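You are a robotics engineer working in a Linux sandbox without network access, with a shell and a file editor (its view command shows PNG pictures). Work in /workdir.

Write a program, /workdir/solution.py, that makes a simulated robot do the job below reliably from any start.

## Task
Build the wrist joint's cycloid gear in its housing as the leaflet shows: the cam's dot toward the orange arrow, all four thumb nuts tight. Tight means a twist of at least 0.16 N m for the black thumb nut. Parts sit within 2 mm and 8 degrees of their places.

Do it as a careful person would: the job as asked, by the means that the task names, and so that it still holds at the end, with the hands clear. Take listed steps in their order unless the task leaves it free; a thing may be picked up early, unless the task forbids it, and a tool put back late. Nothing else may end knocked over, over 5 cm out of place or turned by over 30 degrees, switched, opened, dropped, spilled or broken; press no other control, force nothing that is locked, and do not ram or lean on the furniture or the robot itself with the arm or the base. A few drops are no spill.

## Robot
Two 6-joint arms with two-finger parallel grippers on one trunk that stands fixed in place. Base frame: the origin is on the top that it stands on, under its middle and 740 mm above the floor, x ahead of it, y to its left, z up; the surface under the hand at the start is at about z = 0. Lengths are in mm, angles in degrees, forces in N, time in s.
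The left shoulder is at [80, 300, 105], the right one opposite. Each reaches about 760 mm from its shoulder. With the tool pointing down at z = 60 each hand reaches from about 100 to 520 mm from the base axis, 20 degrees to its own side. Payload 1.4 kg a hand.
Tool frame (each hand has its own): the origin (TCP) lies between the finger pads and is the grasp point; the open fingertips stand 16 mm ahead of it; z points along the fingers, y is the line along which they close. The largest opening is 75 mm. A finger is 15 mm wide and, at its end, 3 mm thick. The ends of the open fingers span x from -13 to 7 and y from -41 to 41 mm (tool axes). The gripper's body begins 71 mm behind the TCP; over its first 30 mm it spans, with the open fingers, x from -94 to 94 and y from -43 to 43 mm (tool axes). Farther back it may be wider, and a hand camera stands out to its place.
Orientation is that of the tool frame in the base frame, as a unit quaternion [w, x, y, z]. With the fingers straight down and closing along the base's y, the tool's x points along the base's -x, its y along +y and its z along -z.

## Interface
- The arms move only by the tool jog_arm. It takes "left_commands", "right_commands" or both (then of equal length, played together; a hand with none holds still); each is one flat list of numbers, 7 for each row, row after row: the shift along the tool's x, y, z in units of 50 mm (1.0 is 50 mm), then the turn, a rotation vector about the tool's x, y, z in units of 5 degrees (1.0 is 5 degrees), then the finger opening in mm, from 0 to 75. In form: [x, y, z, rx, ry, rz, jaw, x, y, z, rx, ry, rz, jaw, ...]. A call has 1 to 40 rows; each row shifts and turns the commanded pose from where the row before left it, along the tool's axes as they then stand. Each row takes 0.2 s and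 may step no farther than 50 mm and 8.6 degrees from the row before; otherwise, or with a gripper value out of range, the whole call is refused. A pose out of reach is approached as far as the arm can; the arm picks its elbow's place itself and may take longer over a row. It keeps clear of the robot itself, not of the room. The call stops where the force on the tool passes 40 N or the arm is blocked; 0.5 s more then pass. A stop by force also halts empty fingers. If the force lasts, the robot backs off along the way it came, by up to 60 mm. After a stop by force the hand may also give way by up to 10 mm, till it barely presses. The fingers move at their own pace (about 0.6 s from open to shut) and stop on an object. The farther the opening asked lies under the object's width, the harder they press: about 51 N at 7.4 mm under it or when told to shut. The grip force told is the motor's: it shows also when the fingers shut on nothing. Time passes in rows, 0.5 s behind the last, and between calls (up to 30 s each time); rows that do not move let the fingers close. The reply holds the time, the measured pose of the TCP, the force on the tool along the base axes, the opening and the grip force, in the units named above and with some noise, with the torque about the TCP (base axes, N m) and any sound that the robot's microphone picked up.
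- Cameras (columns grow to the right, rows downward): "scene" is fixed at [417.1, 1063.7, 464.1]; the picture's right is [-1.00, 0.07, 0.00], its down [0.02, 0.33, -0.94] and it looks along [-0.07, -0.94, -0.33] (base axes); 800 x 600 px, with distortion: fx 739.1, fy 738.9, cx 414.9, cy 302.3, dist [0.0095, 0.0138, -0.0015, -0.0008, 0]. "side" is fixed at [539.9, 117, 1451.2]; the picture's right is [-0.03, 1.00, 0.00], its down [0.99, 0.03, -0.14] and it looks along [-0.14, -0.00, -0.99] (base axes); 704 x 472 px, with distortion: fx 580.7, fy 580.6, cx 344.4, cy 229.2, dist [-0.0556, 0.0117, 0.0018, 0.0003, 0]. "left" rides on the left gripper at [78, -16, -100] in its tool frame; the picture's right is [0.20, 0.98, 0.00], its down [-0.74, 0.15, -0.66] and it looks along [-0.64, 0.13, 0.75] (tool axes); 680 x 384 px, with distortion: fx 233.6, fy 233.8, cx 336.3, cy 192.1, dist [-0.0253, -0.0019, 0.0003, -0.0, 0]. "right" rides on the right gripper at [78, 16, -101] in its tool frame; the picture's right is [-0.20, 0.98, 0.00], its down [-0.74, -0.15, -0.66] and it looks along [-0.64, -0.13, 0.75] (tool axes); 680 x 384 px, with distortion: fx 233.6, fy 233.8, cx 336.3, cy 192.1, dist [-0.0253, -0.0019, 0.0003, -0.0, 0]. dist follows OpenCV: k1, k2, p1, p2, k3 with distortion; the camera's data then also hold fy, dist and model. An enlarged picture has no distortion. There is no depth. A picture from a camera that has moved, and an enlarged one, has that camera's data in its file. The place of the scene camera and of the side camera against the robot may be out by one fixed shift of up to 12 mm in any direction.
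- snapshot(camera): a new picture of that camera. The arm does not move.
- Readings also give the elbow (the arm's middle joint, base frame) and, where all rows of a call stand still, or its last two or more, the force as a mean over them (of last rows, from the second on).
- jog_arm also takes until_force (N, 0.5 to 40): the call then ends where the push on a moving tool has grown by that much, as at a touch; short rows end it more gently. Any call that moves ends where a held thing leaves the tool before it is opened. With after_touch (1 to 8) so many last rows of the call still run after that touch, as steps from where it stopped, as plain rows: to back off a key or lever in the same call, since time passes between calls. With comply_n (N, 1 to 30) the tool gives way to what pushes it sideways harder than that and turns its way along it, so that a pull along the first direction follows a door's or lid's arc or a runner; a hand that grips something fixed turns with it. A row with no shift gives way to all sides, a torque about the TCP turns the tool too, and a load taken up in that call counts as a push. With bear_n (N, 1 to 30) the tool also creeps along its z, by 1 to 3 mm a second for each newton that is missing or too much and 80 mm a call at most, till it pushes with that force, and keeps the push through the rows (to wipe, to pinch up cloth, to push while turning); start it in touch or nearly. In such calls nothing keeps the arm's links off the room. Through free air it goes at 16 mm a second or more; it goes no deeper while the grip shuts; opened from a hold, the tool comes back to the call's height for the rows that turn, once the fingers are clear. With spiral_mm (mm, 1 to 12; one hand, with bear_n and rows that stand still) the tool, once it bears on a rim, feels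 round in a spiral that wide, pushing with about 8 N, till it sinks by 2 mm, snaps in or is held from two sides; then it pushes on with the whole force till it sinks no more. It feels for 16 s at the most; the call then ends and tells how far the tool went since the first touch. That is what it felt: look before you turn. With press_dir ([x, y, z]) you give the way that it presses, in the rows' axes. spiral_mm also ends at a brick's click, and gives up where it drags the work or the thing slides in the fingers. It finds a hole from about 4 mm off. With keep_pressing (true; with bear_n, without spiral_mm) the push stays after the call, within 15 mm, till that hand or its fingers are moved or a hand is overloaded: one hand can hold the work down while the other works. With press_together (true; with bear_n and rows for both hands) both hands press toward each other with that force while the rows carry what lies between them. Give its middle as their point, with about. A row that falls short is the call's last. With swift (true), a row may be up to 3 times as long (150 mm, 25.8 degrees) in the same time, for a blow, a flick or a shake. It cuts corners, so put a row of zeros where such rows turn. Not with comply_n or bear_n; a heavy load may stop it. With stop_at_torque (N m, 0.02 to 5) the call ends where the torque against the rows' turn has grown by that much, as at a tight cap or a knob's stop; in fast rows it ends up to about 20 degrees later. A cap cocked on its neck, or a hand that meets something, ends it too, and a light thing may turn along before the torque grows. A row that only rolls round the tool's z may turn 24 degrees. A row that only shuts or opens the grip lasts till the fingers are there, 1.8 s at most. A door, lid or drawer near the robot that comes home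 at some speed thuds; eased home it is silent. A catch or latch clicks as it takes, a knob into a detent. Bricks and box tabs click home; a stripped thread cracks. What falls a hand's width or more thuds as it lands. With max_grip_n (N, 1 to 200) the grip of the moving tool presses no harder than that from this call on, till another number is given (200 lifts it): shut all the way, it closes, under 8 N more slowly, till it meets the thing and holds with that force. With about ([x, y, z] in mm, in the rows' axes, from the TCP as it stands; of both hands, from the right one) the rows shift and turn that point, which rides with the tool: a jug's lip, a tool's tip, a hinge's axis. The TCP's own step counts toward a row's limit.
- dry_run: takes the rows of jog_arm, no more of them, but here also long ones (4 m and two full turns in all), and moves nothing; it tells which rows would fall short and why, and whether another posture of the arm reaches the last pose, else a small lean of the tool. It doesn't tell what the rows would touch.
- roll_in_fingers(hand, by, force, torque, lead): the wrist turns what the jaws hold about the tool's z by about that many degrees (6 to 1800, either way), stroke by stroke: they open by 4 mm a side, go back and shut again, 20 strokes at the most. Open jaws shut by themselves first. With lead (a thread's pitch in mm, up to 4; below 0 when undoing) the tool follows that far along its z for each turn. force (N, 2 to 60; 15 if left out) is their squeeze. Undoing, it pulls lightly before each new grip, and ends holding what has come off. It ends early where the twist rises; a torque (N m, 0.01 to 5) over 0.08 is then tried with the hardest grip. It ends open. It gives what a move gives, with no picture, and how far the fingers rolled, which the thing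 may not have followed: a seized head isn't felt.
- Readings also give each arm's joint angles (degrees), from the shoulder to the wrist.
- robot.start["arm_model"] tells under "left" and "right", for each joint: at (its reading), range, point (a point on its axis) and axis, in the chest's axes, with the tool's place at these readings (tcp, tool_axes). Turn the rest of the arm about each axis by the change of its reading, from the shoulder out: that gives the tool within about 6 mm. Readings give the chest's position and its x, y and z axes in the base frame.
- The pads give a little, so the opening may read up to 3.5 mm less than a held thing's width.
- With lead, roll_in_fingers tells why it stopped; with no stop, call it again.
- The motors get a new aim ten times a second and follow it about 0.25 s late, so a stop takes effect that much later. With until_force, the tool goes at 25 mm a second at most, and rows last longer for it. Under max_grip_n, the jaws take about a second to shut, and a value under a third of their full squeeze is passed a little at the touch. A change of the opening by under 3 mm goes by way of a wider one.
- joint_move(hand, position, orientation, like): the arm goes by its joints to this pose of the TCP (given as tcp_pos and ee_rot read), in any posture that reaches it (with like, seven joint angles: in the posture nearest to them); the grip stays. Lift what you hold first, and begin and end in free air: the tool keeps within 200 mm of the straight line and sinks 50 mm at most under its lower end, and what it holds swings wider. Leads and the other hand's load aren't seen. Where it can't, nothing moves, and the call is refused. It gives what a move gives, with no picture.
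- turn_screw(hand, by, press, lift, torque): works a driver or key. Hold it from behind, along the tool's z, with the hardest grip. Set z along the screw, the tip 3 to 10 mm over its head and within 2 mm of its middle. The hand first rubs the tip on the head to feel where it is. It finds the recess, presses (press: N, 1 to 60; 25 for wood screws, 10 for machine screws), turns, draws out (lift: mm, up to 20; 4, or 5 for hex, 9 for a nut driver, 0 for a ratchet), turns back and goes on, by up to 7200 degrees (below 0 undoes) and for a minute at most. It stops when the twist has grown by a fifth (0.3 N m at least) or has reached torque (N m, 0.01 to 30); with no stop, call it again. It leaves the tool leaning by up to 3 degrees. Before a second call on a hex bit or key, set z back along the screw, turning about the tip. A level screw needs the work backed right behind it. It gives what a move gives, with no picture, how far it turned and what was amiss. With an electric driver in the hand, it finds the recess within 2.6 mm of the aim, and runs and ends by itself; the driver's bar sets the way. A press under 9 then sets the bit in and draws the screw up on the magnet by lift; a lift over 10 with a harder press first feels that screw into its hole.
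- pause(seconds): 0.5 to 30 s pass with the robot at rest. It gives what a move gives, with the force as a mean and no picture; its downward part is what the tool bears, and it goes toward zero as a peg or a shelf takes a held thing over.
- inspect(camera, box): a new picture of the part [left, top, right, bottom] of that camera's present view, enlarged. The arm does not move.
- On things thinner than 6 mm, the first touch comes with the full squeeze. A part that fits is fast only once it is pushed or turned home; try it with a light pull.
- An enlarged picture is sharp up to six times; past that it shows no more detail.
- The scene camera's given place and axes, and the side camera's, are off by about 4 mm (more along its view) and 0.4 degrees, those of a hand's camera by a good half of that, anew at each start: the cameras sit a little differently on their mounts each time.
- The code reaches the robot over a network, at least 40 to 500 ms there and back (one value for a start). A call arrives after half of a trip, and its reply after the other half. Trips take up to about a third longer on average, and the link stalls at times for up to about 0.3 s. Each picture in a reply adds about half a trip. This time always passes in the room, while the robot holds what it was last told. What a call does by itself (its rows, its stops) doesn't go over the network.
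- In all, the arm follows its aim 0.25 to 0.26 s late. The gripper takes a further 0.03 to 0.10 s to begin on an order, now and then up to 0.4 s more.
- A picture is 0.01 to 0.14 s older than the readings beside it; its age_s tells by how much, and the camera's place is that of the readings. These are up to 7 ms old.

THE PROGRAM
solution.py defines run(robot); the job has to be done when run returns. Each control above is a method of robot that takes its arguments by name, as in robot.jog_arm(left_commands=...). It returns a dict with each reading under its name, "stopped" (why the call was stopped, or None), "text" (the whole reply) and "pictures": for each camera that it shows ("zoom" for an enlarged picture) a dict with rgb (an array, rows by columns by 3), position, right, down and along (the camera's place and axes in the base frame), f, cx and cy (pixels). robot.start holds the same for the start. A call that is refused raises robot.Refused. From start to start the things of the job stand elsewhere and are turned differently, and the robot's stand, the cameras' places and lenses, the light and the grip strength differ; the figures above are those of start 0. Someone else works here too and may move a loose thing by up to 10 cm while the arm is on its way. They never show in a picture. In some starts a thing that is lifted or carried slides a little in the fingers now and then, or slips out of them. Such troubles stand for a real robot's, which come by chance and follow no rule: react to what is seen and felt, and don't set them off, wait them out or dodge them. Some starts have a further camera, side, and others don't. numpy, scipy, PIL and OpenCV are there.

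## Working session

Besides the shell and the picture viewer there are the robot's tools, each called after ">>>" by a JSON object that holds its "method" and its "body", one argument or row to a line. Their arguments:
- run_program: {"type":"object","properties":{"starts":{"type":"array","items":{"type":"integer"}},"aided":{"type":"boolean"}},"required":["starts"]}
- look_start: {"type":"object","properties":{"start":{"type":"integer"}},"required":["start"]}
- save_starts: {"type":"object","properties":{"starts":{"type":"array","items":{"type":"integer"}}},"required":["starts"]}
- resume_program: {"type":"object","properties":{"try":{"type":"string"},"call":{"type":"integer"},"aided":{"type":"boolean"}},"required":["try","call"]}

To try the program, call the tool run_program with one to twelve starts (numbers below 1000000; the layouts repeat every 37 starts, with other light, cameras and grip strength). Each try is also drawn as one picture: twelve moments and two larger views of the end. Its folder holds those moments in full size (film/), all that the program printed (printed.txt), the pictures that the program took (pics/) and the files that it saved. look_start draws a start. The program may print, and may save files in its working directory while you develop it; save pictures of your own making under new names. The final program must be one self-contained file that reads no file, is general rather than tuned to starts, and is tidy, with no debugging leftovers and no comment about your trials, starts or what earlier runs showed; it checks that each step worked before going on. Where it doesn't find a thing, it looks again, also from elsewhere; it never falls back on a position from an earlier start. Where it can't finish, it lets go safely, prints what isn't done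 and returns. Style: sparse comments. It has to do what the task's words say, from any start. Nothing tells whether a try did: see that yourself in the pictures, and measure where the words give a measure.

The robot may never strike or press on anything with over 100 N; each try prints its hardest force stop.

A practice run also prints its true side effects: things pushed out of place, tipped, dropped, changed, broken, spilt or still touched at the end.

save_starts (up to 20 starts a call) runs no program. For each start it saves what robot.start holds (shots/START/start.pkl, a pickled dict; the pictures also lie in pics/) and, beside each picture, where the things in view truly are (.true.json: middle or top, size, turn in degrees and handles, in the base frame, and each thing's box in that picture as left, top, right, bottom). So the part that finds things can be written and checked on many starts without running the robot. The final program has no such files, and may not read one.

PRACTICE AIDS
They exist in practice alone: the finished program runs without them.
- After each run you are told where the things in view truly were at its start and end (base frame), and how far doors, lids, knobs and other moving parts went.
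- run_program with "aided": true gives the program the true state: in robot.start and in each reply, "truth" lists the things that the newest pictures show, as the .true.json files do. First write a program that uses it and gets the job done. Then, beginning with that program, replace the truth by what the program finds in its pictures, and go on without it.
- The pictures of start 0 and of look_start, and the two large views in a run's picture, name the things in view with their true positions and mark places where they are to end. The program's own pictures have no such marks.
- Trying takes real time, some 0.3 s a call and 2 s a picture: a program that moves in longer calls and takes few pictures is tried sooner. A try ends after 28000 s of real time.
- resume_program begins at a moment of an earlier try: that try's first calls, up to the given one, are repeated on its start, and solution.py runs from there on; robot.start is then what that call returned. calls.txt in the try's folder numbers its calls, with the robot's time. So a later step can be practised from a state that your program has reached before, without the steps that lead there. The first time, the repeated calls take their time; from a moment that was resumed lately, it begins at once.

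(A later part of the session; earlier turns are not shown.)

```bash
cd /workdir && ls && wc -l mod/*.py dev/*.py
```

```text
Hs.pkl
__pycache__
build.sh
calib.pkl
dev
e1.py
e2.py
e3.py
e4.py
e5.py
geo1.py
geo2.py
geo3.py
geo4.py
lay.py
mod
mont.py
montage.py
pics
runs
shots
solution.py
src
start0
t1.py
t2.py
t3.py
t4.py
v
    93 mod/10_geometry.py
    19 mod/15_dev.py
   249 mod/20_vision.py
   146 mod/30_things.py
   116 mod/40_body.py
   191 mod/45_arm.py
    68 mod/50_sight.py
   131 mod/60_room.py
   306 mod/70_eyes.py
   125 mod/75_plan.py
   200 mod/80_hands.py
    25 dev/col.py
    18 dev/cov.py
    25 dev/dimfit.py
    65 dev/dims.py
    48 dev/dv.py
    14 dev/env.py
    14 dev/env2.py
     8 dev/fing.py
    29 dev/fing2.py
    16 dev/gt.py
    16 dev/hf.py
    15 dev/inhand.py
    22 dev/lag.py
    15 dev/lag2.py
    14 dev/lag3.py
    26 dev/plan.py
     8 dev/plan2.py
     9 dev/plan3.py
    20 dev/safe.py
    25 dev/wall.py
    59 dev/x_main.py
     5 dev/x_survey.py
  2140 total
```

```bash
cd /workdir && cat mod/00*.py mod/10_geometry.py mod/15_dev.py mod/20_vision.py 2>/dev/null
```

```text
"""Builds the cycloid gear: cam, rollers, disc, flange, bearing, cover and four thumb nuts.

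The arms are calibrated on the housing with their own cameras. Every part is found by colour, measured
by fitting its edges, checked in the fingers, set in with a light push and looked at again afterwards.
Lengths are in mm and angles in radians; poses are 4 x 4 matrices.
"""
from dataclasses import dataclass, field

import cv2
import numpy as np
from scipy.sparse.csgraph import dijkstra
from scipy.spatial.transform import Rotation

DEG = np.pi / 180
UP = np.array([0.0, 0.0, 1.0])
norm = np.linalg.norm


class Trouble(Exception):
    """A step did not work out."""


# ---------------------------------------------------------------- geometry

def spin(axis, angle):
    angle = np.asarray(angle, float)
    i, j = (axis + 1) % 3, (axis + 2) % 3
    T = np.zeros(angle.shape + (4, 4))
    T[..., axis, axis] = T[..., 3, 3] = 1
    T[..., i, i] = T[..., j, j] = np.cos(angle)
    T[..., j, i] = np.sin(angle)
    T[..., i, j] = -np.sin(angle)
    return T


def shift(x=0.0, y=0.0, z=0.0):
    x, y, z = np.broadcast_arrays(x, y, z)
    T = np.zeros(x.shape + (4, 4)) + np.eye(4)
    T[..., 0, 3], T[..., 1, 3], T[..., 2, 3] = x, y, z
    return T


def upright(x, y, z, yaw=0.0):
    return shift(x, y, z) @ spin(2, yaw)


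def inv(T):
    out = np.zeros_like(T)
    out[..., :3, :3] = np.swapaxes(T[..., :3, :3], -1, -2)
    out[..., :3, 3] = -np.einsum("...ij,...j->...i", out[..., :3, :3], T[..., :3, 3])
    out[..., 3, 3] = 1
    return out


def apply(T, points):
    return np.asarray(points, float) @ T[:3, :3].T + T[:3, 3]


def motion(step):
    """The pose for a rotation vector and a shift."""
    T = shift(*step[3:6])
    T[:3, :3] = cv2.Rodrigues(np.array(step[:3], float))[0]
    return T


def step_of(T):
    return np.r_[Rotation.from_matrix(T[:3, :3]).as_rotvec(), T[:3, 3]]


def unit(v):
    return v / (norm(v, axis=-1, keepdims=True) + 1e-12)


def wrap(angle, period=2 * np.pi):
    return (angle + period / 2) % period - period / 2


def yaw_of(T):
    return np.arctan2(T[..., 1, 0] - T[..., 0, 1], T[..., 0, 0] + T[..., 1, 1])


def tilt_of(T):
    return np.arccos(np.clip(T[..., 2, 2], -1, 1))


def polar(radius, angle):
    return np.stack([radius * np.cos(angle), radius * np.sin(angle)], -1)


def ring_of(count, radius, first=0.0):
    return polar(radius, first + np.arange(count) * 2 * np.pi / count)


import time as _t, pickle as _p, os as _os, zlib as _z  #dev
np.set_printoptions(precision=2, suppress=True, linewidth=250)  #dev
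_T0 = _t.process_time(); _NOW = [0.0]; _N = [0]  #dev
def log(*a):  #dev
    with open("log.txt", "a") as f: print("%6.1f %4.0f" % (_NOW[0], _t.process_time() - _T0), *[round(float(x), 2) if isinstance(x, (float, np.floating)) else x for x in a], file=f)  #dev
def rec(**d):  #dev
    with open("rec.pkl", "ab") as f: _p.dump(dict(d, t=_NOW[0]), f)  #dev
def odd(reply):  #dev
    _NOW[0] = reply["time"]  #dev
    for l in reply["text"].split("\n"):  #dev
        if l.split(":")[0].replace("left_", "").replace("right_", "") not in ("time", "tcp_pos", "ee_rot", "force", "torque", "grip_width", "gripper_force", "joint angles", "elbow", "chest position", "chest axes", "mean force", "stops so far") and "joints allow" not in l: log("  !", l[:260])  #dev
def _name(shape): return next((k.name for k in KINDS if k.shape is shape), "housing" if shape is HOUSING else None)  #dev
def show(name, picture, *items):  #dev
    im = (255 * (picture.rgb[:, :, ::-1] / 255.0) ** 0.8).astype("u1").copy(); _N[0] += 1  #dev
    for it, col in zip(items, [(0, 0, 255), (0, 255, 0), (255, 0, 255)] * 9):  #dev
        for u in outline(picture, *it)[1]: cv2.circle(im, tuple(int(x) for x in u * 16), 14, col, -1, cv2.LINE_AA, 4)  #dev
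    it = items[0] if items else (None, None)  #dev
    rec(what="show", n=_N[0], name=name, key=_z.crc32(picture.rgb[::8, ::8].tobytes()), place=picture.place, kind=_name(it[0]), pose=it[1], others=[(_name(s), p) for s, p in (it[2] if len(it) > 2 else []) if _name(s)], jaw=getattr(picture, "jaw", None), mount=picture.hand and picture.hand[1])  #dev
    cv2.imwrite("ov_%03d_%s.jpg" % (_N[0], name.replace(" ", "_")), im, [1, 80]); return _N[0]  #dev
# ---------------------------------------------------------------- pictures and edge fitting

class Picture:
    def __init__(self, data):
        self.rgb = np.ascontiguousarray(data["rgb"])
        self.height, self.width = self.rgb.shape[:2]
        u, _, v = np.linalg.svd(np.array([data["right"], data["down"], data["along"]], float).T)
        self.told = shift(*data["position"])
        self.told[:3, :3] = u @ v
        self.place = self.told
        self.f = float(data["f"])
        self.K = np.array([[self.f, 0, data["cx"]], [0, data.get("fy") or self.f, data["cy"]], [0, 0, 1.0]])
        self.dist = np.zeros(5) if data.get("dist") is None else np.array(data["dist"], float)
        self.hand = None
        self.cache = {}

    def pixels(self, points):
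        """Where points given in the camera's frame show."""
        points = np.asarray(points, float)
        depth = np.maximum(points[..., 2], 1e-3)
        x, y = points[..., 0] / depth, points[..., 1] / depth
        k1, k2, p1, p2 = self.dist[:4]
        r = np.minimum(x * x + y * y, 4.0)
        gain = 1 + k1 * r + k2 * r * r
        x, y = x * gain + 2 * p1 * x * y + p2 * (r + 2 * x * x), y * gain + p1 * (r + 2 * y * y) + 2 * p2 * x * y
        return np.stack([x, y], -1) * self.K.diagonal()[:2] + self.K[:2, 2]

    def project(self, points):
        return self.pixels(apply(inv(self.place), points))

    def rays(self, uv):
        flat = cv2.undistortPoints(np.asarray(uv, float).reshape(-1, 1, 2), self.K, self.dist).reshape(-1, 2)
        return unit(np.c_[flat, np.ones(len(flat))]) @ self.place[:3, :3].T

    def on_level(self, uv, z):
        rays = self.rays(uv)
        return self.place[:3, 3] + rays * ((z - self.place[2, 3]) / np.minimum(rays[:, 2], -1e-3))[:, None]

    def inside(self, uv, border=3):
        return ((uv >= border) & (uv <= np.array([self.width, self.height]) - 1 - border)).all(-1)

    def tones(self):
        """The picture with its dark tones lifted, so that black parts show their edges."""
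        if "tones" not in self.cache:
            self.cache["tones"] = 90 * np.log(cv2.GaussianBlur(self.rgb.astype("f"), (0, 0), 0.8) + 20)
        return self.cache["tones"]

    def edge_maps(self, scale):
        """How clearly an edge of each of twelve directions passes each pixel of the shrunk picture."""
        if scale not in self.cache:
            small = cv2.resize(self.tones(), None, fx=scale, fy=scale, interpolation=cv2.INTER_AREA)
            gx, gy = cv2.Sobel(small, -1, 1, 0) / 8, cv2.Sobel(small, -1, 0, 1) / 8
            across = [norm(gx * np.cos(a) + gy * np.sin(a), axis=2) for a in np.arange(12) * np.pi / 12]
            clear = [np.maximum(across[k] - 1.5 * across[k - 6], 0) for k in range(12)]
            self.cache[scale] = [cv2.GaussianBlur((c / (c + 4)).astype("f"), (0, 0), 0.7) for c in clear]
        return self.cache[scale]


def behind_posts(points, eye, posts):
    """Which points upright cylinders (x, y, radius, bottom, top) hide from the eye."""
    posts = np.asarray(posts, float).reshape(-1, 1, 5)
    ray = eye - points
    rise = np.where(abs(ray[:, 2]) < 1e-6, 1e-6, ray[:, 2])
    ends = np.clip([(posts[..., 3] + 0.1 - points[:, 2]) / rise, (posts[..., 4] - 0.1 - points[:, 2]) / rise], 0, 1)
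    first, last = ends.min(0), ends.max(0)
    offset = points[:, :2] - posts[..., :2]
    t = np.clip(-(offset * ray[:, :2]).sum(-1) / ((ray[:, :2] ** 2).sum(-1) + 1e-9), first, last)
    return ((last > first) & (norm(offset + t[..., None] * ray[:, :2], axis=-1) < posts[..., 2] - 0.25)).any(0)


def behind_block(points, eye, planes):
    """Which points a convex block (rows of outward normal and offset) hides from the eye."""
    height = points @ planes[:, :3].T + planes[:, 3]
    rate = (eye - points) @ planes[:, :3].T
    t = -height / np.where(abs(rate) < 1e-9, 1e-9, rate)
    enter = np.where(rate < 0, t, 0).max(1).clip(0)
    leave = np.where(rate >= 0, t, 1).min(1).clip(None, 1)
    return enter < leave


def box_planes(low, high):
    return np.r_[np.c_[np.eye(3), -np.array(high)], np.c_[-np.eye(3), np.array(low)]]


class Shape:
    """The edges that a thing shows, and the solids with which it hides what lies behind."""

    def __init__(self):
        self.samples = np.zeros((0, 9))
        self.walls, self.posts, self.blocks = [], [], []

    def curve(self, points, tangents, facing=0.0):
        """Edge samples; with facing they count only where the eye lies to that side of them."""
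        rows = np.c_[points, unit(tangents), np.broadcast_to(facing, points.shape)]
        self.samples = np.r_[self.samples, rows]

    def line(self, a, b, spacing=3.0, facing=0.0):
        a, b = np.array(a, float), np.array(b, float)
        count = max(3, int(norm(b - a) / spacing))
        self.curve(a + (b - a) * (np.arange(count)[:, None] + 0.5) / count, np.tile(b - a, (count, 1)), facing)

    def circle(self, radius, z, centre=(0, 0), side=0, span=np.pi):
        """A level circle: all of it, the half near the eye (side 1) or the far half (side -1)."""
        count = int(np.clip(radius * span * 1.2, 10, 48))
        angle = ((np.arange(count) + 0.5) / count * 2 - 1) * span
        out = np.c_[polar(1.0, angle), np.zeros(count)]
        self.curve(out * radius + [*centre, z], np.cross(UP, out), out * side)

    def post(self, radius, bottom, top, centre=(0, 0), outline=True):
        self.posts.append((*centre, radius, bottom, top))
        if outline:
            self.walls.append(self.posts[-1])

    def plate(self, half, bottom, top):
        self.blocks.append(box_planes([0.3 - half, 0.3 - half, bottom + 0.1], [half - 0.3, half - 0.3, top - 0.1]))
        for k in range(4):
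            turn = spin(2, k * np.pi / 2)
            for z, side in ((top, -1), (bottom, 1)):
                self.line(*apply(turn, [[half, 4 - half, z], [half, half - 4, z]]), 4.0, side * turn[:3, 0])

    def hides(self, points, eye):
        hidden = behind_posts(points, eye, self.posts) if self.posts else np.zeros(len(points), bool)
        for planes in self.blocks:
            hidden |= behind_block(points, eye, planes)
        return hidden

    def edges(self, eye):
        rows = self.samples[((eye - self.samples[:, :3]) * self.samples[:, 6:]).sum(1) >= 0]
        points, tangents = [rows[:, :3]], [rows[:, 3:6]]
        for x, y, radius, bottom, top in self.walls:
            toward = eye[:2] - (x, y)
            half = np.arccos(min(1.0, radius / (norm(toward) + 1e-9)))
            z = np.linspace(bottom, top, int(np.clip((top - bottom) / 1.8, 3, 8)) + 2)[1:-1]
            for spot in polar(radius, np.arctan2(toward[1], toward[0]) + np.array([half, -half])) + (x, y):
                points.append(np.c_[np.tile(spot, (len(z), 1)), z])
                tangents.append(np.tile(UP, (len(z), 1)))
        points, tangents = np.vstack(points), np.vstack(tangents)
        shown = ~self.hides(points, eye)
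        return points[shown], tangents[shown]


@dataclass
class Fit:
    pose: np.ndarray
    quality: float = 0.0
    count: int = 0
    information: np.ndarray = None


def unhidden(picture, points, others):
    """Which points (room frame) show in the picture, given the hand and other (shape, pose) pairs."""
    shown = picture.inside(picture.project(points)) & (apply(inv(picture.place), points)[:, 2] > 20)
    if picture.hand:
        others = [*others, (picture.hand[0], picture.place @ picture.hand[1])]
    for shape, pose in others:
        if shown.any():
            back = inv(pose)
            shown[shown] = ~shape.hides(apply(back, points[shown]), apply(back, picture.place[:3, 3]))
    return shown


def outline(picture, shape, pose, others=()):
    """The visible edge samples of a shape: its points, their pixels and the edges' normals there."""
    seen = inv(picture.place) @ pose
    points, tangents = shape.edges(inv(seen)[:3, 3])
    shown = unhidden(picture, apply(pose, points), others)
    points, tangents = points[shown], tangents[shown]
    uv = picture.pixels(apply(seen, points))
    along = unit(picture.pixels(apply(seen, points + 0.1 * tangents)) - uv)
    return points, uv, np.c_[-along[:, 1], along[:, 0]]


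def nearest_edges(picture, uv, normals, reach):
    """How far along each normal the likeliest edge lies, and how strong it is."""
    pitch = max(0.5, reach / 16)
    steps = np.arange(-np.ceil(reach / pitch) - 2, np.ceil(reach / pitch) + 3) * pitch
    strips = []
    for aside in (-1.5, 0, 1.5):
        spots = (uv + aside * normals[:, ::-1] * (1, -1))[:, None] + steps[:, None] * normals[:, None]
        strips.append(cv2.remap(picture.tones(), spots.astype("f"), None, cv2.INTER_CUBIC,
                                borderMode=cv2.BORDER_REPLICATE))
    profile = sum(strips) / 3
    slope = norm(profile[:, 2:] - profile[:, :-2], axis=2) / (2 * pitch)
    crosswise = norm(strips[2] - strips[0], axis=2)[:, 2:-2] / 3
    before, middle, after, steps = slope[:, :-2], slope[:, 1:-1], slope[:, 2:], steps[2:-2]
    peaks = np.where((middle >= before) & (middle > after) & (middle > 1.6 * crosswise), middle, 0)
    best = (np.sqrt(peaks) * np.exp(-(steps / reach) ** 2)).argmax(1)
    a, b, c, strength = (v[np.arange(len(uv)), best] for v in (before, middle, after, peaks))
    return steps[best] + pitch * np.clip(0.5 * (a - c) / np.minimum(a - 2 * b + c, -1e-6), -1, 1), strength


def refine(pictures, shape, pose, spread, reach, others=(), expected=None):
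    """Fits a shape's pose to the edges within reach; spread is the doubt about the expected pose."""
    expected = pose if expected is None else expected
    prior = np.diag(1 / np.square(spread)) if np.ndim(spread) == 1 else np.linalg.inv(spread)
    fit = Fit(pose, information=np.zeros((6, 6)))
    for width in np.r_[np.geomspace(max(reach, 0.7), 0.5, 5), 0.5]:
        rows, total = [], 0
        for picture in pictures:
            points, uv, normals = outline(picture, shape, fit.pose, others)
            if len(points) == 0:
                continue
            seen = inv(picture.place) @ fit.pose
            C = apply(seen, points)
            pixel = np.median(C[:, 2]) / picture.f
            gap, strength = nearest_edges(picture, uv, normals, max(2.0, width / pixel))
            pull = np.c_[normals, -(normals * C[:, :2]).sum(1) / C[:, 2]] @ seen[:3, :3]
            pull *= (pixel * picture.f / C[:, 2])[:, None]
            rows.append(np.c_[np.cross(points, pull), pull, gap * pixel, np.clip(strength / 3, 0, 1) ** 2,
                              np.full(len(gap), np.hypot(0.5 * pixel, 0.1))][strength > 0.7])
            total += len(points)
        if sum(map(len, rows)) < 8:
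            return Fit(fit.pose, count=total, information=np.zeros((6, 6)))
        rows = np.vstack(rows)
        J, gap, trust, noise = rows[:, :6], rows[:, 6], rows[:, 7], rows[:, 8]
        drift, step = step_of(inv(expected) @ fit.pose), np.zeros(6)
        for _ in range(4):
            weight = trust / (2 * noise) ** 2 / (1 + ((gap - J @ step) / np.maximum(noise, width / 4)) ** 2)
            information = J.T @ (J * weight[:, None])
            step = np.linalg.solve(information + prior, J.T @ (weight * gap) - prior @ drift)
        fit = Fit(fit.pose @ motion(step), (abs(gap - J @ step) < 2 * noise).sum() / total, total, information)
    return fit


def scan(picture, shape, poses, span, others=(), size=90.0, keep=1):
    """Slides each guess up to span across the view; gives the poses whose edges match best."""
    found = []
    scale = None
    for pose in poses:
        _, uv, normals = outline(picture, shape, pose, others)
        if len(uv) < 12:
            continue
        centre = apply(inv(picture.place), pose[:3, 3])
        if scale is None:
            scale = min(1.0, round(size / max(np.ptp(uv, axis=0).max(), 1.0), 1) + 0.05)
            pad = int(np.clip(span * picture.f / centre[2] * scale, 2, 120))
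            maps = [np.pad(m, pad + 2, constant_values=0.1) for m in picture.edge_maps(scale)]
        cells = np.rint((uv + 0.5) * scale - 0.5).astype(int) + 2
        bins = np.rint(np.arctan2(normals[:, 1], normals[:, 0]) / np.pi * 12).astype(int) % 12
        score = sum(maps[b][v:v + 2 * pad + 1, u:u + 2 * pad + 1] for b, (u, v) in zip(bins, cells)) / (len(uv) + 10)
        for _ in range(keep):
            v, u = np.unravel_index(score.argmax(), score.shape)
            middle = uv.mean(0)
            a, b = picture.rays([middle, middle + (np.array([u, v]) - pad) / scale])
            found.append((float(score[v, u]), shift(*(b - a) * norm(centre)) @ pose))
            score[max(v - 3, 0):v + 4, max(u - 3, 0):u + 4] = 0
    return sorted(found, key=lambda item: -item[0])
```

```bash
cd /workdir && cat mod/30_things.py mod/40_body.py mod/45_arm.py mod/50_sight.py
```

```text
# ---------------------------------------------------------------- the things of the job

# The housing's frame: origin on top of its plate, x toward the arrow, y toward the leaflet.
PLATE_HEIGHT = 56.0
ECCENTRIC = 2.5
PINS = ring_of(8, 36.3)
STUDS = ring_of(4, 50.5 * np.sqrt(2), np.pi / 4)
DISC_PINS = ring_of(7, 18.6, np.pi / 7)
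STUD_TOP = 50.15


def housing_shape():
    shape = Shape()
    shape.plate(63, -12, 0)
    shape.blocks.append(box_planes([-52, -52, -PLATE_HEIGHT], [52, 52, -12]))
    arrow = [(47.5, -6, 0), (59.5, 0, 0), (47.5, 6, 0)]
    for k in range(3):
        shape.line(arrow[k - 1], arrow[k], 2.0)
    for pin in PINS:
        shape.post(3.5, 0, 14.8, pin)
        shape.circle(3.5, 0, pin)
        shape.circle(2.3, 16, pin)
    for stud in STUDS:
        shape.post(7, 0, 29.75, stud)
        shape.post(2.9, 29.75, STUD_TOP - 1, stud)
        for radius, z in ((7, 0), (7, 29.75), (2.9, 29.75), (1.95, STUD_TOP)):
            shape.circle(radius, z, stud)
    shape.post(4.75, 0, 17.4, outline=False)
    shape.post(2.8, 17.4, 27)
    shape.circle(4.75, 0, span=2.1)
    shape.circle(4.75, 17.4, span=2.1)
    shape.circle(1.6, 28)
    return shape


def roller_shape():
    shape = Shape()
    shape.post(7, 0, 14.8)
    for radius, z, side in ((7, 0, 0), (7, 14.8, 0), (5.87, 16, 0), (4.45, 16, 0), (3.7, 15.3, -1)):
        shape.circle(radius, z, side=side)
    return shape


def cam_shape():
    shape = Shape()
    shape.post(10.45, 0, 16.4)
    shape.post(9.35, 16.4, 18, outline=False)
    shape.circle(10.45, 0)
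    shape.circle(10.45, 16.4, side=1)
    shape.circle(9.35, 18)
    shape.circle(2.45, 18, (6.35, 0))
    shape.circle(5.3, 18, (-ECCENTRIC, 0), span=2.24)
    shape.line((-ECCENTRIC - 3.3, -4.1, 18), (-ECCENTRIC - 3.3, 4.1, 18), 1.5)
    return shape


def disc_shape():
    shape = Shape()
    t = (np.arange(112) + 0.5) * 2 * np.pi / 112
    out = np.c_[unit(polar(36.3, t) - polar(8 * ECCENTRIC, 8 * t)), 0 * t]
    rim = np.c_[polar(36.3, t) - polar(ECCENTRIC, 8 * t), 0 * t] - 7.5 * out
    shape.curve(rim + 10 * UP, np.cross(UP, out))
    shape.curve(rim, np.cross(UP, out), out)
    shape.circle(10.85, 10)
    shape.post(26.3, 0, 10, outline=False)
    for pin in DISC_PINS:
        shape.post(8, 0, 10, unit(pin) * 23.3, outline=False)
        shape.post(2.5, 10, 23.5, pin)
        shape.circle(2.5, 10, pin)
        shape.circle(1.5, 24.5, pin)
    return shape


def flange_shape():
    shape = Shape()
    shape.post(28, 0, 7)
    shape.post(11.85, 7, 10, outline=False)
    shape.post(9.4, 10, 38.7)
    for radius, z in ((28, 0), (28, 7), (11.85, 7), (11.85, 10), (9.4, 10), (7.95, 40.2)):
        shape.circle(radius, z)
    for hole in DISC_PINS:
        shape.circle(5.55, 7, hole)
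    return shape


def bearing_shape():
    shape = Shape()
    shape.post(18, 0, 8.9)
    for radius, z, side in ((18, 0, 0), (18, 8.9, -1), (15.7, 9.8, 0), (12.05, 9.8, 0), (9.7, 8.9, 1)):
        shape.circle(radius, z, side=side)
    return shape


def cover_shape():
    shape = Shape()
    shape.plate(63.4, 0, 8.2)
    shape.post(24.15, 8.2, 21.9)
    for radius, z in ((24.15, 8.2), (24.15, 21.9), (11.25, 21.9)):
        shape.circle(radius, z)
    for hole in STUDS:
        shape.circle(3.35, 8.2, hole)
    return shape


def nut_shape():
    shape = Shape()
    shape.post(11.6, 5.5, 14.4)
    shape.post(6.8, 0, 5.5)
    for radius, z, side in ((6.8, 0, 0), (11.6, 5.5, 1), (11.35, 14.4, 0), (3.25, 14.4, 0)):
        shape.circle(radius, z, side=side)
    return shape


@dataclass(eq=False)
class Kind:
    name: str
    shape: Shape
    colour: str
    radius: float
    height: float
    folds: int        # turns about its axis that leave it alike; 0 if it is round
    width: float      # between the fingers
    tips: tuple       # heights over its foot at which the fingertips may stand, the best first
    seats: list       # in the housing's frame
    mouth: float      # height of its foot over the plate where it first meets something


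HOUSING = housing_shape()
CAM = Kind("cam", cam_shape(), "black", 10.5, 18, 1, 21, (5, 9), [shift(ECCENTRIC)], 28)
ROLLER = Kind("roller", roller_shape(), "gold", 7, 16, 0, 14, (3.5, 7), [shift(*pin) for pin in PINS], 16)
DISC = Kind("disc", disc_shape(), "orange", 31, 24.5, 7, 41.3, (13, 17.5), [shift(ECCENTRIC)], 18)
FLANGE = Kind("flange", flange_shape(), "blue", 28, 40.2, 7, 18.8, (22,), [shift(z=18)], 28)
BEARING = Kind("bearing", bearing_shape(), "red", 18, 10, 0, 36, (2,), [shift(z=28)], 58.2)
COVER = Kind("cover", cover_shape(), "white", 89, 21.9, 4, 48.3, (10.7,), [shift(z=29.75)], STUD_TOP)
NUT = Kind("thumb nut", nut_shape(), "black", 11.6, 14.4, 0, 23.2, (4.5,),
           [shift(*stud, 37.9) for stud in STUDS], STUD_TOP)
KINDS = [CAM, ROLLER, DISC, FLANGE, BEARING, COVER, NUT]


@dataclass(eq=False)
class Thing:
    kind: Kind
    pose: np.ndarray
    seat: int = None


# ---------------------------------------------------------------- the robot's body

LINKS = [(2, (0, 0, 0)), (1, (20, 0, 105)), (1, (0, 0, 264)), (1, (-60, 0, 245)), (0, (0, 0, 74)), (2, (0, 0, 35.3))]
FLANGE_TO_TCP = (44, 0, 131)
LOWEST = np.array([-140, -80, 12, -87, -70, -116]) * DEG
HIGHEST = np.array([140, 115, 170, 87, 70, 116]) * DEG
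READY = np.array([0, -35, 100, 85, 0, 0]) * DEG
# A finger at steps along the tool's z: how far it flares toward -x and how thick it is.
FINGER = [(16, -5.5, 3), (9, -11, 4), (2, -16.5, 5.5), (-9, -25, 7.5), (-20, -35, 11), (-31, -45, 16), (-43, -61, 21),
          (-55, -94, 27)]


def frames(q, base):
    """The poses of the six links and of the tool, stacked on the third axis from the end."""
    T, out = shift(*base), []
    for k, (axis, offset) in enumerate(LINKS):
        T = T @ shift(*offset) @ spin(axis, q[..., k])
        out.append(T)
    return np.stack(out + [T @ shift(*FLANGE_TO_TCP)], -3)


def solve(T, base):
    """The joint angles for tool poses, with the elbow up; NaN where out of reach."""
    wrist = (T @ shift(-44, 0, -166.3))[..., :3, 3] - base
    turn = np.arctan2(wrist[..., 1], wrist[..., 0])
    M = spin(2, -turn) @ T
    swing = np.arcsin(np.clip(-M[..., 1, 2], -1, 1))
    pitch = np.arctan2(M[..., 0, 2], M[..., 2, 2]) % (2 * np.pi)
    roll = yaw_of(spin(0, -swing) @ spin(1, -pitch) @ M)
    out, up = norm(wrist[..., :2], axis=-1) - 20 - 74 * np.sin(pitch), wrist[..., 2] - 105 - 74 * np.cos(pitch)
    upper, fore = 264.0, np.hypot(245, 60)
    cosine = (out ** 2 + up ** 2 - upper ** 2 - fore ** 2) / (2 * upper * fore)
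    bend = np.arccos(np.where(abs(cosine) <= 1, cosine, np.nan))
    shoulder = np.arctan2(out, up) - np.arctan2(fore * np.sin(bend), upper + fore * np.cos(bend))
    elbow = bend + np.arctan2(60, 245)
    return np.stack([turn, shoulder, elbow, pitch - shoulder - elbow, swing, roll], -1)


def body_balls(side, jaw):
    """Balls that fill the arm: rows of link number, centre and radius."""
    balls = [(1, 0, 0, z, 44) for z in (130, 195, 264)] + [(2, -45, 0, 50, 46)]
    balls += [(2, -60, 0, z, 42) for z in (105, 150, 200, 245)]
    balls += [(3, 0, 0, 35, 38), (3, -55, 0, 74, 45), (4, 0, 0, 0, 40), (4, 0, 0, 35, 36)]
    balls += [(6, -44, 0, -105, 36), (6, -80, 0, -102, 20), (6, 86, -18 * side, -109, 19)]
    balls += [(6, x, -side * (x + 40) / 8, -112, 10) for x in (0, 20, 40, 60)]
    balls += [(6, x, y, -80, 18) for x in (-80, -42, -5) for y in (-30, 30)]
    for z, flare, thick in FINGER:
        radius = thick / 2
        for x in np.linspace(flare + radius, 7 - radius, 4):
            balls += [(6, x, way * (jaw / 2 + radius), min(z, 16 - radius), radius) for way in (-1, 1)]
    return np.array(balls, float)


def hand_shape(jaw):
    """What the hand hides from its own camera, in the tool's frame."""
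    shape = Shape()
    shape.blocks.append(box_planes([-96, -jaw / 2 - 40, -92], [13, jaw / 2 + 40, -60]))
    for (z0, x0, t0), (z1, x1, t1) in zip([FINGER[k] for k in (0, 3, 5)], [FINGER[k] for k in (3, 5, 7)]):
        for way in (-1, 1):
            flare, back = unit(np.array([z1 - z0, 0, x0 - x1])), unit(np.array([0, way * (z0 - z1), t1 - t0]))
            shape.blocks.append(np.array([
                [1, 0, 0, -8], [0, 0, 1, -z0 - 1], [0, 0, -1, z1 - 6], [0, -way, 0, jaw / 2 - 0.3],
                [*flare, -flare @ (x0, 0, z0) - 1], [*back, -back @ (0, way * (jaw / 2 + t0), z0) - 1]]))
    return shape


def fingertip_shape():
    """The outlines of the wide open fingertips, in the tool's frame."""
    shape = Shape()
    for way in (-1, 1):
        for a, b in (((6.5, 40.3, 14), (6.5, 44.1, -7)), ((-5.5, 37.8, 14), (-26.4, 38.8, -7)),
                     ((5, 37.5, 13.8), (-3, 37.5, 13.8)), ((6.7, 38.1, 13.8), (6.7, 40.2, 13.8))):
            shape.line(np.multiply(a, (1, way, 1)), np.multiply(b, (1, way, 1)), 1.2)
    return shape


def distance_to(shape, points):
    """How far points in a shape's frame are from its solids; less than the truth near a block's corners."""
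    nearest = np.full(len(points), np.inf)
    for x, y, radius, bottom, top in shape.posts:
        out = np.hypot(points[:, 0] - x, points[:, 1] - y) - radius
        over = np.maximum(bottom - points[:, 2], points[:, 2] - top)
        nearest = np.minimum(nearest, np.hypot(out.clip(0), over.clip(0)) + np.maximum(out, over).clip(None, 0))
    for planes in shape.blocks:
        nearest = np.minimum(nearest, (points @ planes[:, :3].T + planes[:, 3]).max(1))
    return nearest


def leaflet_shape():
    """The leaflet on its stand; the origin is the middle of its lower edge."""
    shape = Shape()
    slope = np.array([0, np.sin(30 * DEG), np.cos(30 * DEG)])
    corners = [np.array([x, 0, 3]) + slope * up for x, up in ((-210, 0), (210, 0), (210, 297), (-210, 297))]
    for k in range(4):
        shape.line(corners[k - 1], corners[k], 8.0)
    shape.blocks.append(np.r_[box_planes([-209, 0, -5], [209, 175, 258]), [[0, -slope[2], slope[1], -1.0]]])
    return shape


def solid(posts=(), boxes=()):
    shape = Shape()
    shape.posts, shape.blocks = list(posts), [box_planes(*box) for box in boxes]
    return shape


FINGERTIPS = fingertip_shape()
LEAFLET = leaflet_shape()
LEAFLET_PLACE = shift(0, 145, -PLATE_HEIGHT)
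WALL = solid(boxes=[([-2000, 362, -100], [2000, 900, 2000])])
POLE = [(solid([(0, 0, 54, 0, 50), (0, 0, 44, 0, 115)]), np.eye(4)),
        (solid([(0, 0, 26, 0, 900)]), shift(-4, 0, 100) @ spin(1, -18.6 * DEG))]
ARM_FOOT = solid([(0, 0, 44, 0, 60), (5, 0, 56, 55, 150)], [([-38, -103, -5], [38, 103, 4])])
HOUSING_FOOT = solid(boxes=[([-58, -58, -56], [58, 58, -49]), ([-77, -12, -56], [77, 12, -45])])
HOUSING_BULK = solid(boxes=[([-64, -64, -56], [64, 64, 30])], posts=[(*stud, 4, 30, 52) for stud in STUDS])


# ---------------------------------------------------------------- one arm

class Arm:
    """Joint angles are those of the motors; poses are true ones, by way of the calibration."""

    # Doubts about the joints' zeros, the foot's place and the camera's seat.
    DOUBT = np.r_[np.array([3, 2, 3, 4, 4, 3]) * DEG, 12, 12, 12, [0.3 * DEG] * 3, 2.3, 2.3, 2.3]

    def __init__(self, robot, name):
        self.robot, self.name, self.side = robot, name, 1 if name == "left" else -1
        self.foot = np.array([60.0, 300.0 * self.side, 0.0])
        self.read(robot.start)
        self.lens = Picture(robot.start["pictures"][name])
        self.told_mount = inv(self.told) @ self.lens.told
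        self.aim, self.jaw = self.told, 75.0
        self.error = np.zeros(15)
        self.sightings, self.fingertips = [], None
        self.certainty = np.eye(15)
        self.load = self.hold = self.first_hold = None
        self.rest = np.array([-10 * self.side, -35, 70, 75, 0, 0]) * DEG
        self.tone = None

    def read(self, reply):
        w, x, y, z = reply[self.name + "_ee_rot"]
        self.told = shift(*reply[self.name + "_tcp_pos"])
        self.told[:3, :3] = Rotation.from_quat([x, y, z, w]).as_matrix()
        angles = np.array(reply[self.name + "_joint angles"], float) * DEG
        rough = (angles[[0, 1, 3, 4, 5, 6]] - [0, 0, 0, 0, np.pi / 2, 0]) * np.where([1, 0, 0, 0, 1, 1], -self.side, 1)
        exact = solve(self.told, self.foot)
        self.q = exact if abs(exact - rough).max() < 0.5 * DEG else rough
        self.width = float(reply[self.name + "_grip_width"])
        self.force = np.array(reply[self.name + "_force"], float)
        self.torque = np.array(reply[self.name + "_torque"], float)
        self.reply = reply  #dev

    def frames(self, q, error=None):
        error = self.error if error is None else error
        return frames(q + error[:6], self.foot + error[6:9])

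    def tool(self, q=None):
        return self.frames(self.q if q is None else q)[..., 6, :, :]

    def mount(self, error=None):
        return self.told_mount @ motion((self.error if error is None else error)[9:])

    def camera(self, q=None, error=None):
        return self.frames(self.q if q is None else q, error)[..., 6, :, :] @ self.mount(error)

    def joints(self, T, spare=0.0):
        """The joint angles for tool poses; NaN where one is out of reach or nearer than spare to a limit."""
        q = solve(T, self.foot + self.error[6:9]) - self.error[:6]
        with np.errstate(invalid="ignore"):
            fine = ((q > LOWEST + spare) & (q < HIGHEST - spare)).all(-1) & (q[..., 2] > 17 * DEG + spare)
        return np.where(fine[..., None], q, np.nan)

    def aimed(self):
        q = solve(self.aim, self.foot)
        return self.q if np.isnan(q).any() else q

    def held_pose(self):
        return self.tool() @ self.hold

    def calibrate(self, housing):
        """Fits the arm's errors to all that its camera has seen of the housing and the fingertips."""
        q = np.array([s[0] for s in self.sightings])
        seen = np.array([s[1] for s in self.sightings])
        whiten = np.array([s[2] for s in self.sightings])

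        def misfit(error):
            gaps = inv(housing) @ self.camera(q, error) @ seen
            steps = np.c_[Rotation.from_matrix(gaps[:, :3, :3]).as_rotvec(), gaps[:, :3, 3]]
            rest = [error / self.DOUBT]
            if self.fingertips is not None:
                rest.append(apply(self.mount(error), self.fingertips) / 0.25)
            return np.r_[np.einsum("nij,nj->ni", whiten, steps).ravel(), np.concatenate(rest)]

        for round_ in range(5):
            gaps = misfit(self.error)
            J = np.array([misfit(self.error + step * 1e-4) - gaps for step in np.diag(self.DOUBT)]).T / 1e-4
            weight = np.ones(len(gaps))
            if round_ > 1:
                weight[:6 * len(q)] = np.repeat(1 / (1 + (gaps[:6 * len(q)].reshape(-1, 6) ** 2).sum(1) / 20), 6)
            self.certainty = J.T @ (J * weight[:, None])
            self.error = self.error - self.DOUBT * np.linalg.solve(self.certainty, J.T @ (weight * gaps))
        self.chi = norm(gaps[:6 * len(q)].reshape(-1, 6), axis=1)  #dev

    def learn(self, fit, housing):
        """Takes in a sighting of the housing from where the arm stands."""
        seen = inv(self.camera()) @ fit.pose
        lever = apply(inv(fit.pose), self.frames(self.q)[4, :3, 3])
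        sway = np.r_[np.eye(3), np.cross(lever, np.eye(3)).T] * 0.08 * DEG
        doubt = np.linalg.inv(fit.information + 1e-6 * np.eye(6)) + sway @ sway.T + np.diag([0, 0, 0, 0.1, 0.1, 0.1])
        self.sightings.append((self.q, seen, np.linalg.inv(np.linalg.cholesky(doubt))))
        self.calibrate(housing)

    # ---- pictures

    def picture(self, reply, name):
        picture = Picture(reply["pictures"][name])
        told = picture.told @ inv(self.told_mount)
        q = solve(told, self.foot)
        if abs(q - self.q).max() < 3 * DEG:
            self.told, self.q = told, q
        picture.place = self.camera()
        picture.hand = (hand_shape(self.width - 1.2 * bool(self.load)), inv(self.mount()))
        picture.jaw = self.width - 1.2 * bool(self.load)  #dev
        return picture

    def snapshot(self):
        return self.picture(self.robot.snapshot(camera=self.name), self.name)

    def zoom(self, points):
        """An enlarged picture that takes in these points."""
        size = np.array([self.lens.width, self.lens.height])
        uv = self.lens.pixels(apply(inv(self.camera()), points)).clip(0, size)
        half = size * np.clip((np.ptp(uv, axis=0) / size).max(), 1 / 6, 1) / 2
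        middle = np.clip((uv.min(0) + uv.max(0)) / 2, half, size - half)
        box = np.rint(np.r_[middle - half, middle + half]).astype(int).tolist()
        return self.picture(self.robot.inspect(camera=self.name, box=box), "zoom")

    # ---- moves

    def rows(self, path):
        """The rows that lead the commanded pose through these joint angles, and where they end."""
        poses = np.r_[[self.aim], frames(np.array(path), self.foot)[:, 6]]
        steps = np.array([step_of(T) for T in inv(poses[:-1]) @ poses[1:]])
        rows = np.c_[steps[:, 3:] / 50, steps[:, :3] / DEG / 5, np.full(len(steps), self.jaw)]
        return rows.ravel().tolist(), poses[-1]

    def play(self, path, **options):
        """Runs through joint angles, a row for each; tells why it was stopped, if it was."""
        for first in range(0, len(path), 40):
            rows, end = self.rows(path[first:first + 40])
            _before = (self.aimed(), self.q)  #dev
            try:
                reply = self.robot.jog_arm(**{self.name + "_commands": rows}, **options)
            except self.robot.Refused as refusal:
                raise Trouble(f"a move was refused: {refusal}")
            self.read(reply)
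            cut_short = reply["stopped"] or ("out of reach" in reply["text"] and "out of reach")
            self.aim = self.told if cut_short else end
            odd(reply); rec(what="move", arm=self.name, before=_before, path=np.array(path[first:first + 40]), q=self.q, force=self.force, torque=self.torque, load=self.load and self.load.kind.name, jaw=self.jaw, width=self.width)  #dev
            if cut_short:
                return cut_short
        return None

    def paced(self, corners, pace):
        """Joint angles along straight joint moves, at most pace mm a row, with a soft start and end."""
        fine = np.vstack([corners[:1]] + [np.linspace(a, b, 3 + int(abs(b - a).max() / DEG))[1:]
                                          for a, b in zip(corners, corners[1:])])
        T = frames(fine, self.foot)[:, 6]
        turned = Rotation.from_matrix((inv(T[:-1]) @ T[1:])[:, :3, :3]).magnitude()
        cost = np.maximum(norm(np.diff(T[:, :3, 3], axis=0), axis=1), turned / DEG * 5.6) / pace
        cost = np.r_[0, np.cumsum(cost + 1e-9)]
        for count in range(1, 999):
            strides = np.minimum(np.minimum(np.arange(count), np.arange(count)[::-1]) * 0.35 + 0.35, 1)
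            if strides.sum() >= cost[-1]:
                break
        marks = np.cumsum(strides) / strides.sum() * cost[-1]
        return np.array([np.interp(marks, cost, column) for column in fine.T]).T

    def move(self, corners, pace=45.0):
        stopped = self.play(self.paced(np.vstack([self.aimed(), corners]), pace))
        if stopped:
            raise Trouble(f"the {self.name} arm was stopped: {stopped}")

    def steer(self, goal, pace=14.0):
        """Moves the tool straight to a pose."""
        start = self.tool()
        step = step_of(inv(start) @ goal)
        path = self.joints(np.array([start @ motion(step * t) for t in np.linspace(0, 1, 7)[1:]]))
        if np.isnan(path[-1]).any():
            raise Trouble(f"the {self.name} arm cannot reach there")
        self.move(path[~np.isnan(path[:, 0])], pace)
        log("    steer", (goal - start)[:3, 3], "->", (self.tool() - goal)[:3, 3], "lag", (self.aimed() - self.q) / DEG, self.force)  #dev

    def settle(self, goal, within=0.5, point=(0, 0, 8)):
        """Nudges the aim till the readings put a point of the tool where the goal has it."""
        wanted = self.joints(goal)
        for _ in range(3):
            miss = apply(goal, point) - apply(self.tool(), point)
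            if norm(miss * (1, 1, 0.6)) < within or np.isnan(wanted).any():
                return
            self.move([np.clip(self.aimed() + 0.8 * (wanted - self.q), LOWEST - DEG, HIGHEST + DEG)])
            log("    settle", miss, "->", apply(goal, point) - apply(self.tool(), point))  #dev

    def grip(self, opening):
        self.jaw = float(np.clip(opening, 0, 75))
        self.play([self.aimed()])


# ---------------------------------------------------------------- colours

def chroma(picture):
    """Per pixel: log of red over green, log of green over blue, log of green."""
    if "chroma" not in picture.cache:
        red, green, blue = cv2.split(np.log(cv2.GaussianBlur(picture.rgb.astype("f"), (0, 0), 0.8) + 8))
        picture.cache["chroma"] = np.dstack([red - green, green - blue, green])
    return picture.cache["chroma"]


def pixel_grid(picture, step):
    return np.mgrid[step // 2:picture.height:step, step // 2:picture.width:step].transpose(1, 2, 0)[..., ::-1]


def table_tone(picture):
    """The chroma of the blue table top, which tells this camera's colour cast."""
    uv = pixel_grid(picture, 6).reshape(-1, 2)
    spots = picture.on_level(uv, 0)
    values = chroma(picture)[uv[:, 1], uv[:, 0]]
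    values = values[(norm(spots[:, :2] - (300, 0), axis=1) < 450) & (values[:, 2] > 4.1)]
    usual = np.array([-0.15, -0.17])
    values = values[norm(values[:, :2] - usual, axis=1) < 0.18]
    if len(values) < 60:
        return np.r_[usual, 4.8]
    seeds = values[::len(values) // 60, :2]
    near = norm(values[:, :2] - seeds[:, None], axis=2) < 0.03
    return np.median(values[near[(near.sum(1) * np.exp(-12 * seeds.sum(1))).argmax()]], axis=0)


def colours(picture, tone):
    warm, yellow, light = cv2.split((chroma(picture) - tone).astype("f"))
    grey = (abs(warm - 0.13) < 0.13) & (abs(yellow - 0.13) < 0.15)
    return {"table": (abs(warm) < 0.06) & (abs(yellow) < 0.07) & (light > -0.7),
            "gold": (yellow > 0.33) & (yellow > 1.4 * warm) & (warm > 0.14),
            "orange": (warm > 0.36) & (yellow > 0.5 * warm) & (yellow < 1.35 * warm),
            "red": (warm > 0.27) & (yellow < 0.55 * warm),
            "blue": (warm < -0.08) & (yellow < -0.09),
            "black": grey & (light < -0.55),
            "white": grey & (warm > 0.1) & (light > 0.05)}


def patches(mask, least=4):
    """The connected patches of a mask: their centres, their areas and a rim of pixels round each."""
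    count, labels, stats, centres = cv2.connectedComponentsWithStats(mask.astype("u1"))
    for k in range(1, count):
        left, top, width, height, area = stats[k]
        if area >= least:
            window = np.s_[max(top - 7, 0):top + height + 7, max(left - 7, 0):left + width + 7]
            away = cv2.distanceTransform((labels[window] != k).astype("u1"), cv2.DIST_L2, 3)
            rim = np.zeros(mask.shape, bool)
            rim[window] = (away > 3) & (away < 7)
            yield centres[k], area, rim


def housing_guesses(picture):
    """Poses of the housing that put its arrow on an orange patch, the likeliest first."""
    masks = colours(picture, table_tone(picture))
    found = []
    for centre, area, rim in patches(masks["orange"], 3):
        spot = picture.on_level([centre], PLATE_HEIGHT)[0]
        ray = apply(inv(picture.place), spot)
        size = area * ray[2] ** 3 / picture.f ** 2 / (picture.place[2, 3] - PLATE_HEIGHT)
        if 8 < size < 200 and norm(spot[:2]) < 750 and masks["white"][rim].mean() > 0.25:
            poses = [upright(*spot, yaw) @ shift(-51.5) for yaw in np.arange(0, 360, 4) * DEG]
            found += scan(picture, HOUSING, poses, 12, size=70)[:2]
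    return sorted(found, key=lambda item: -item[0])
```

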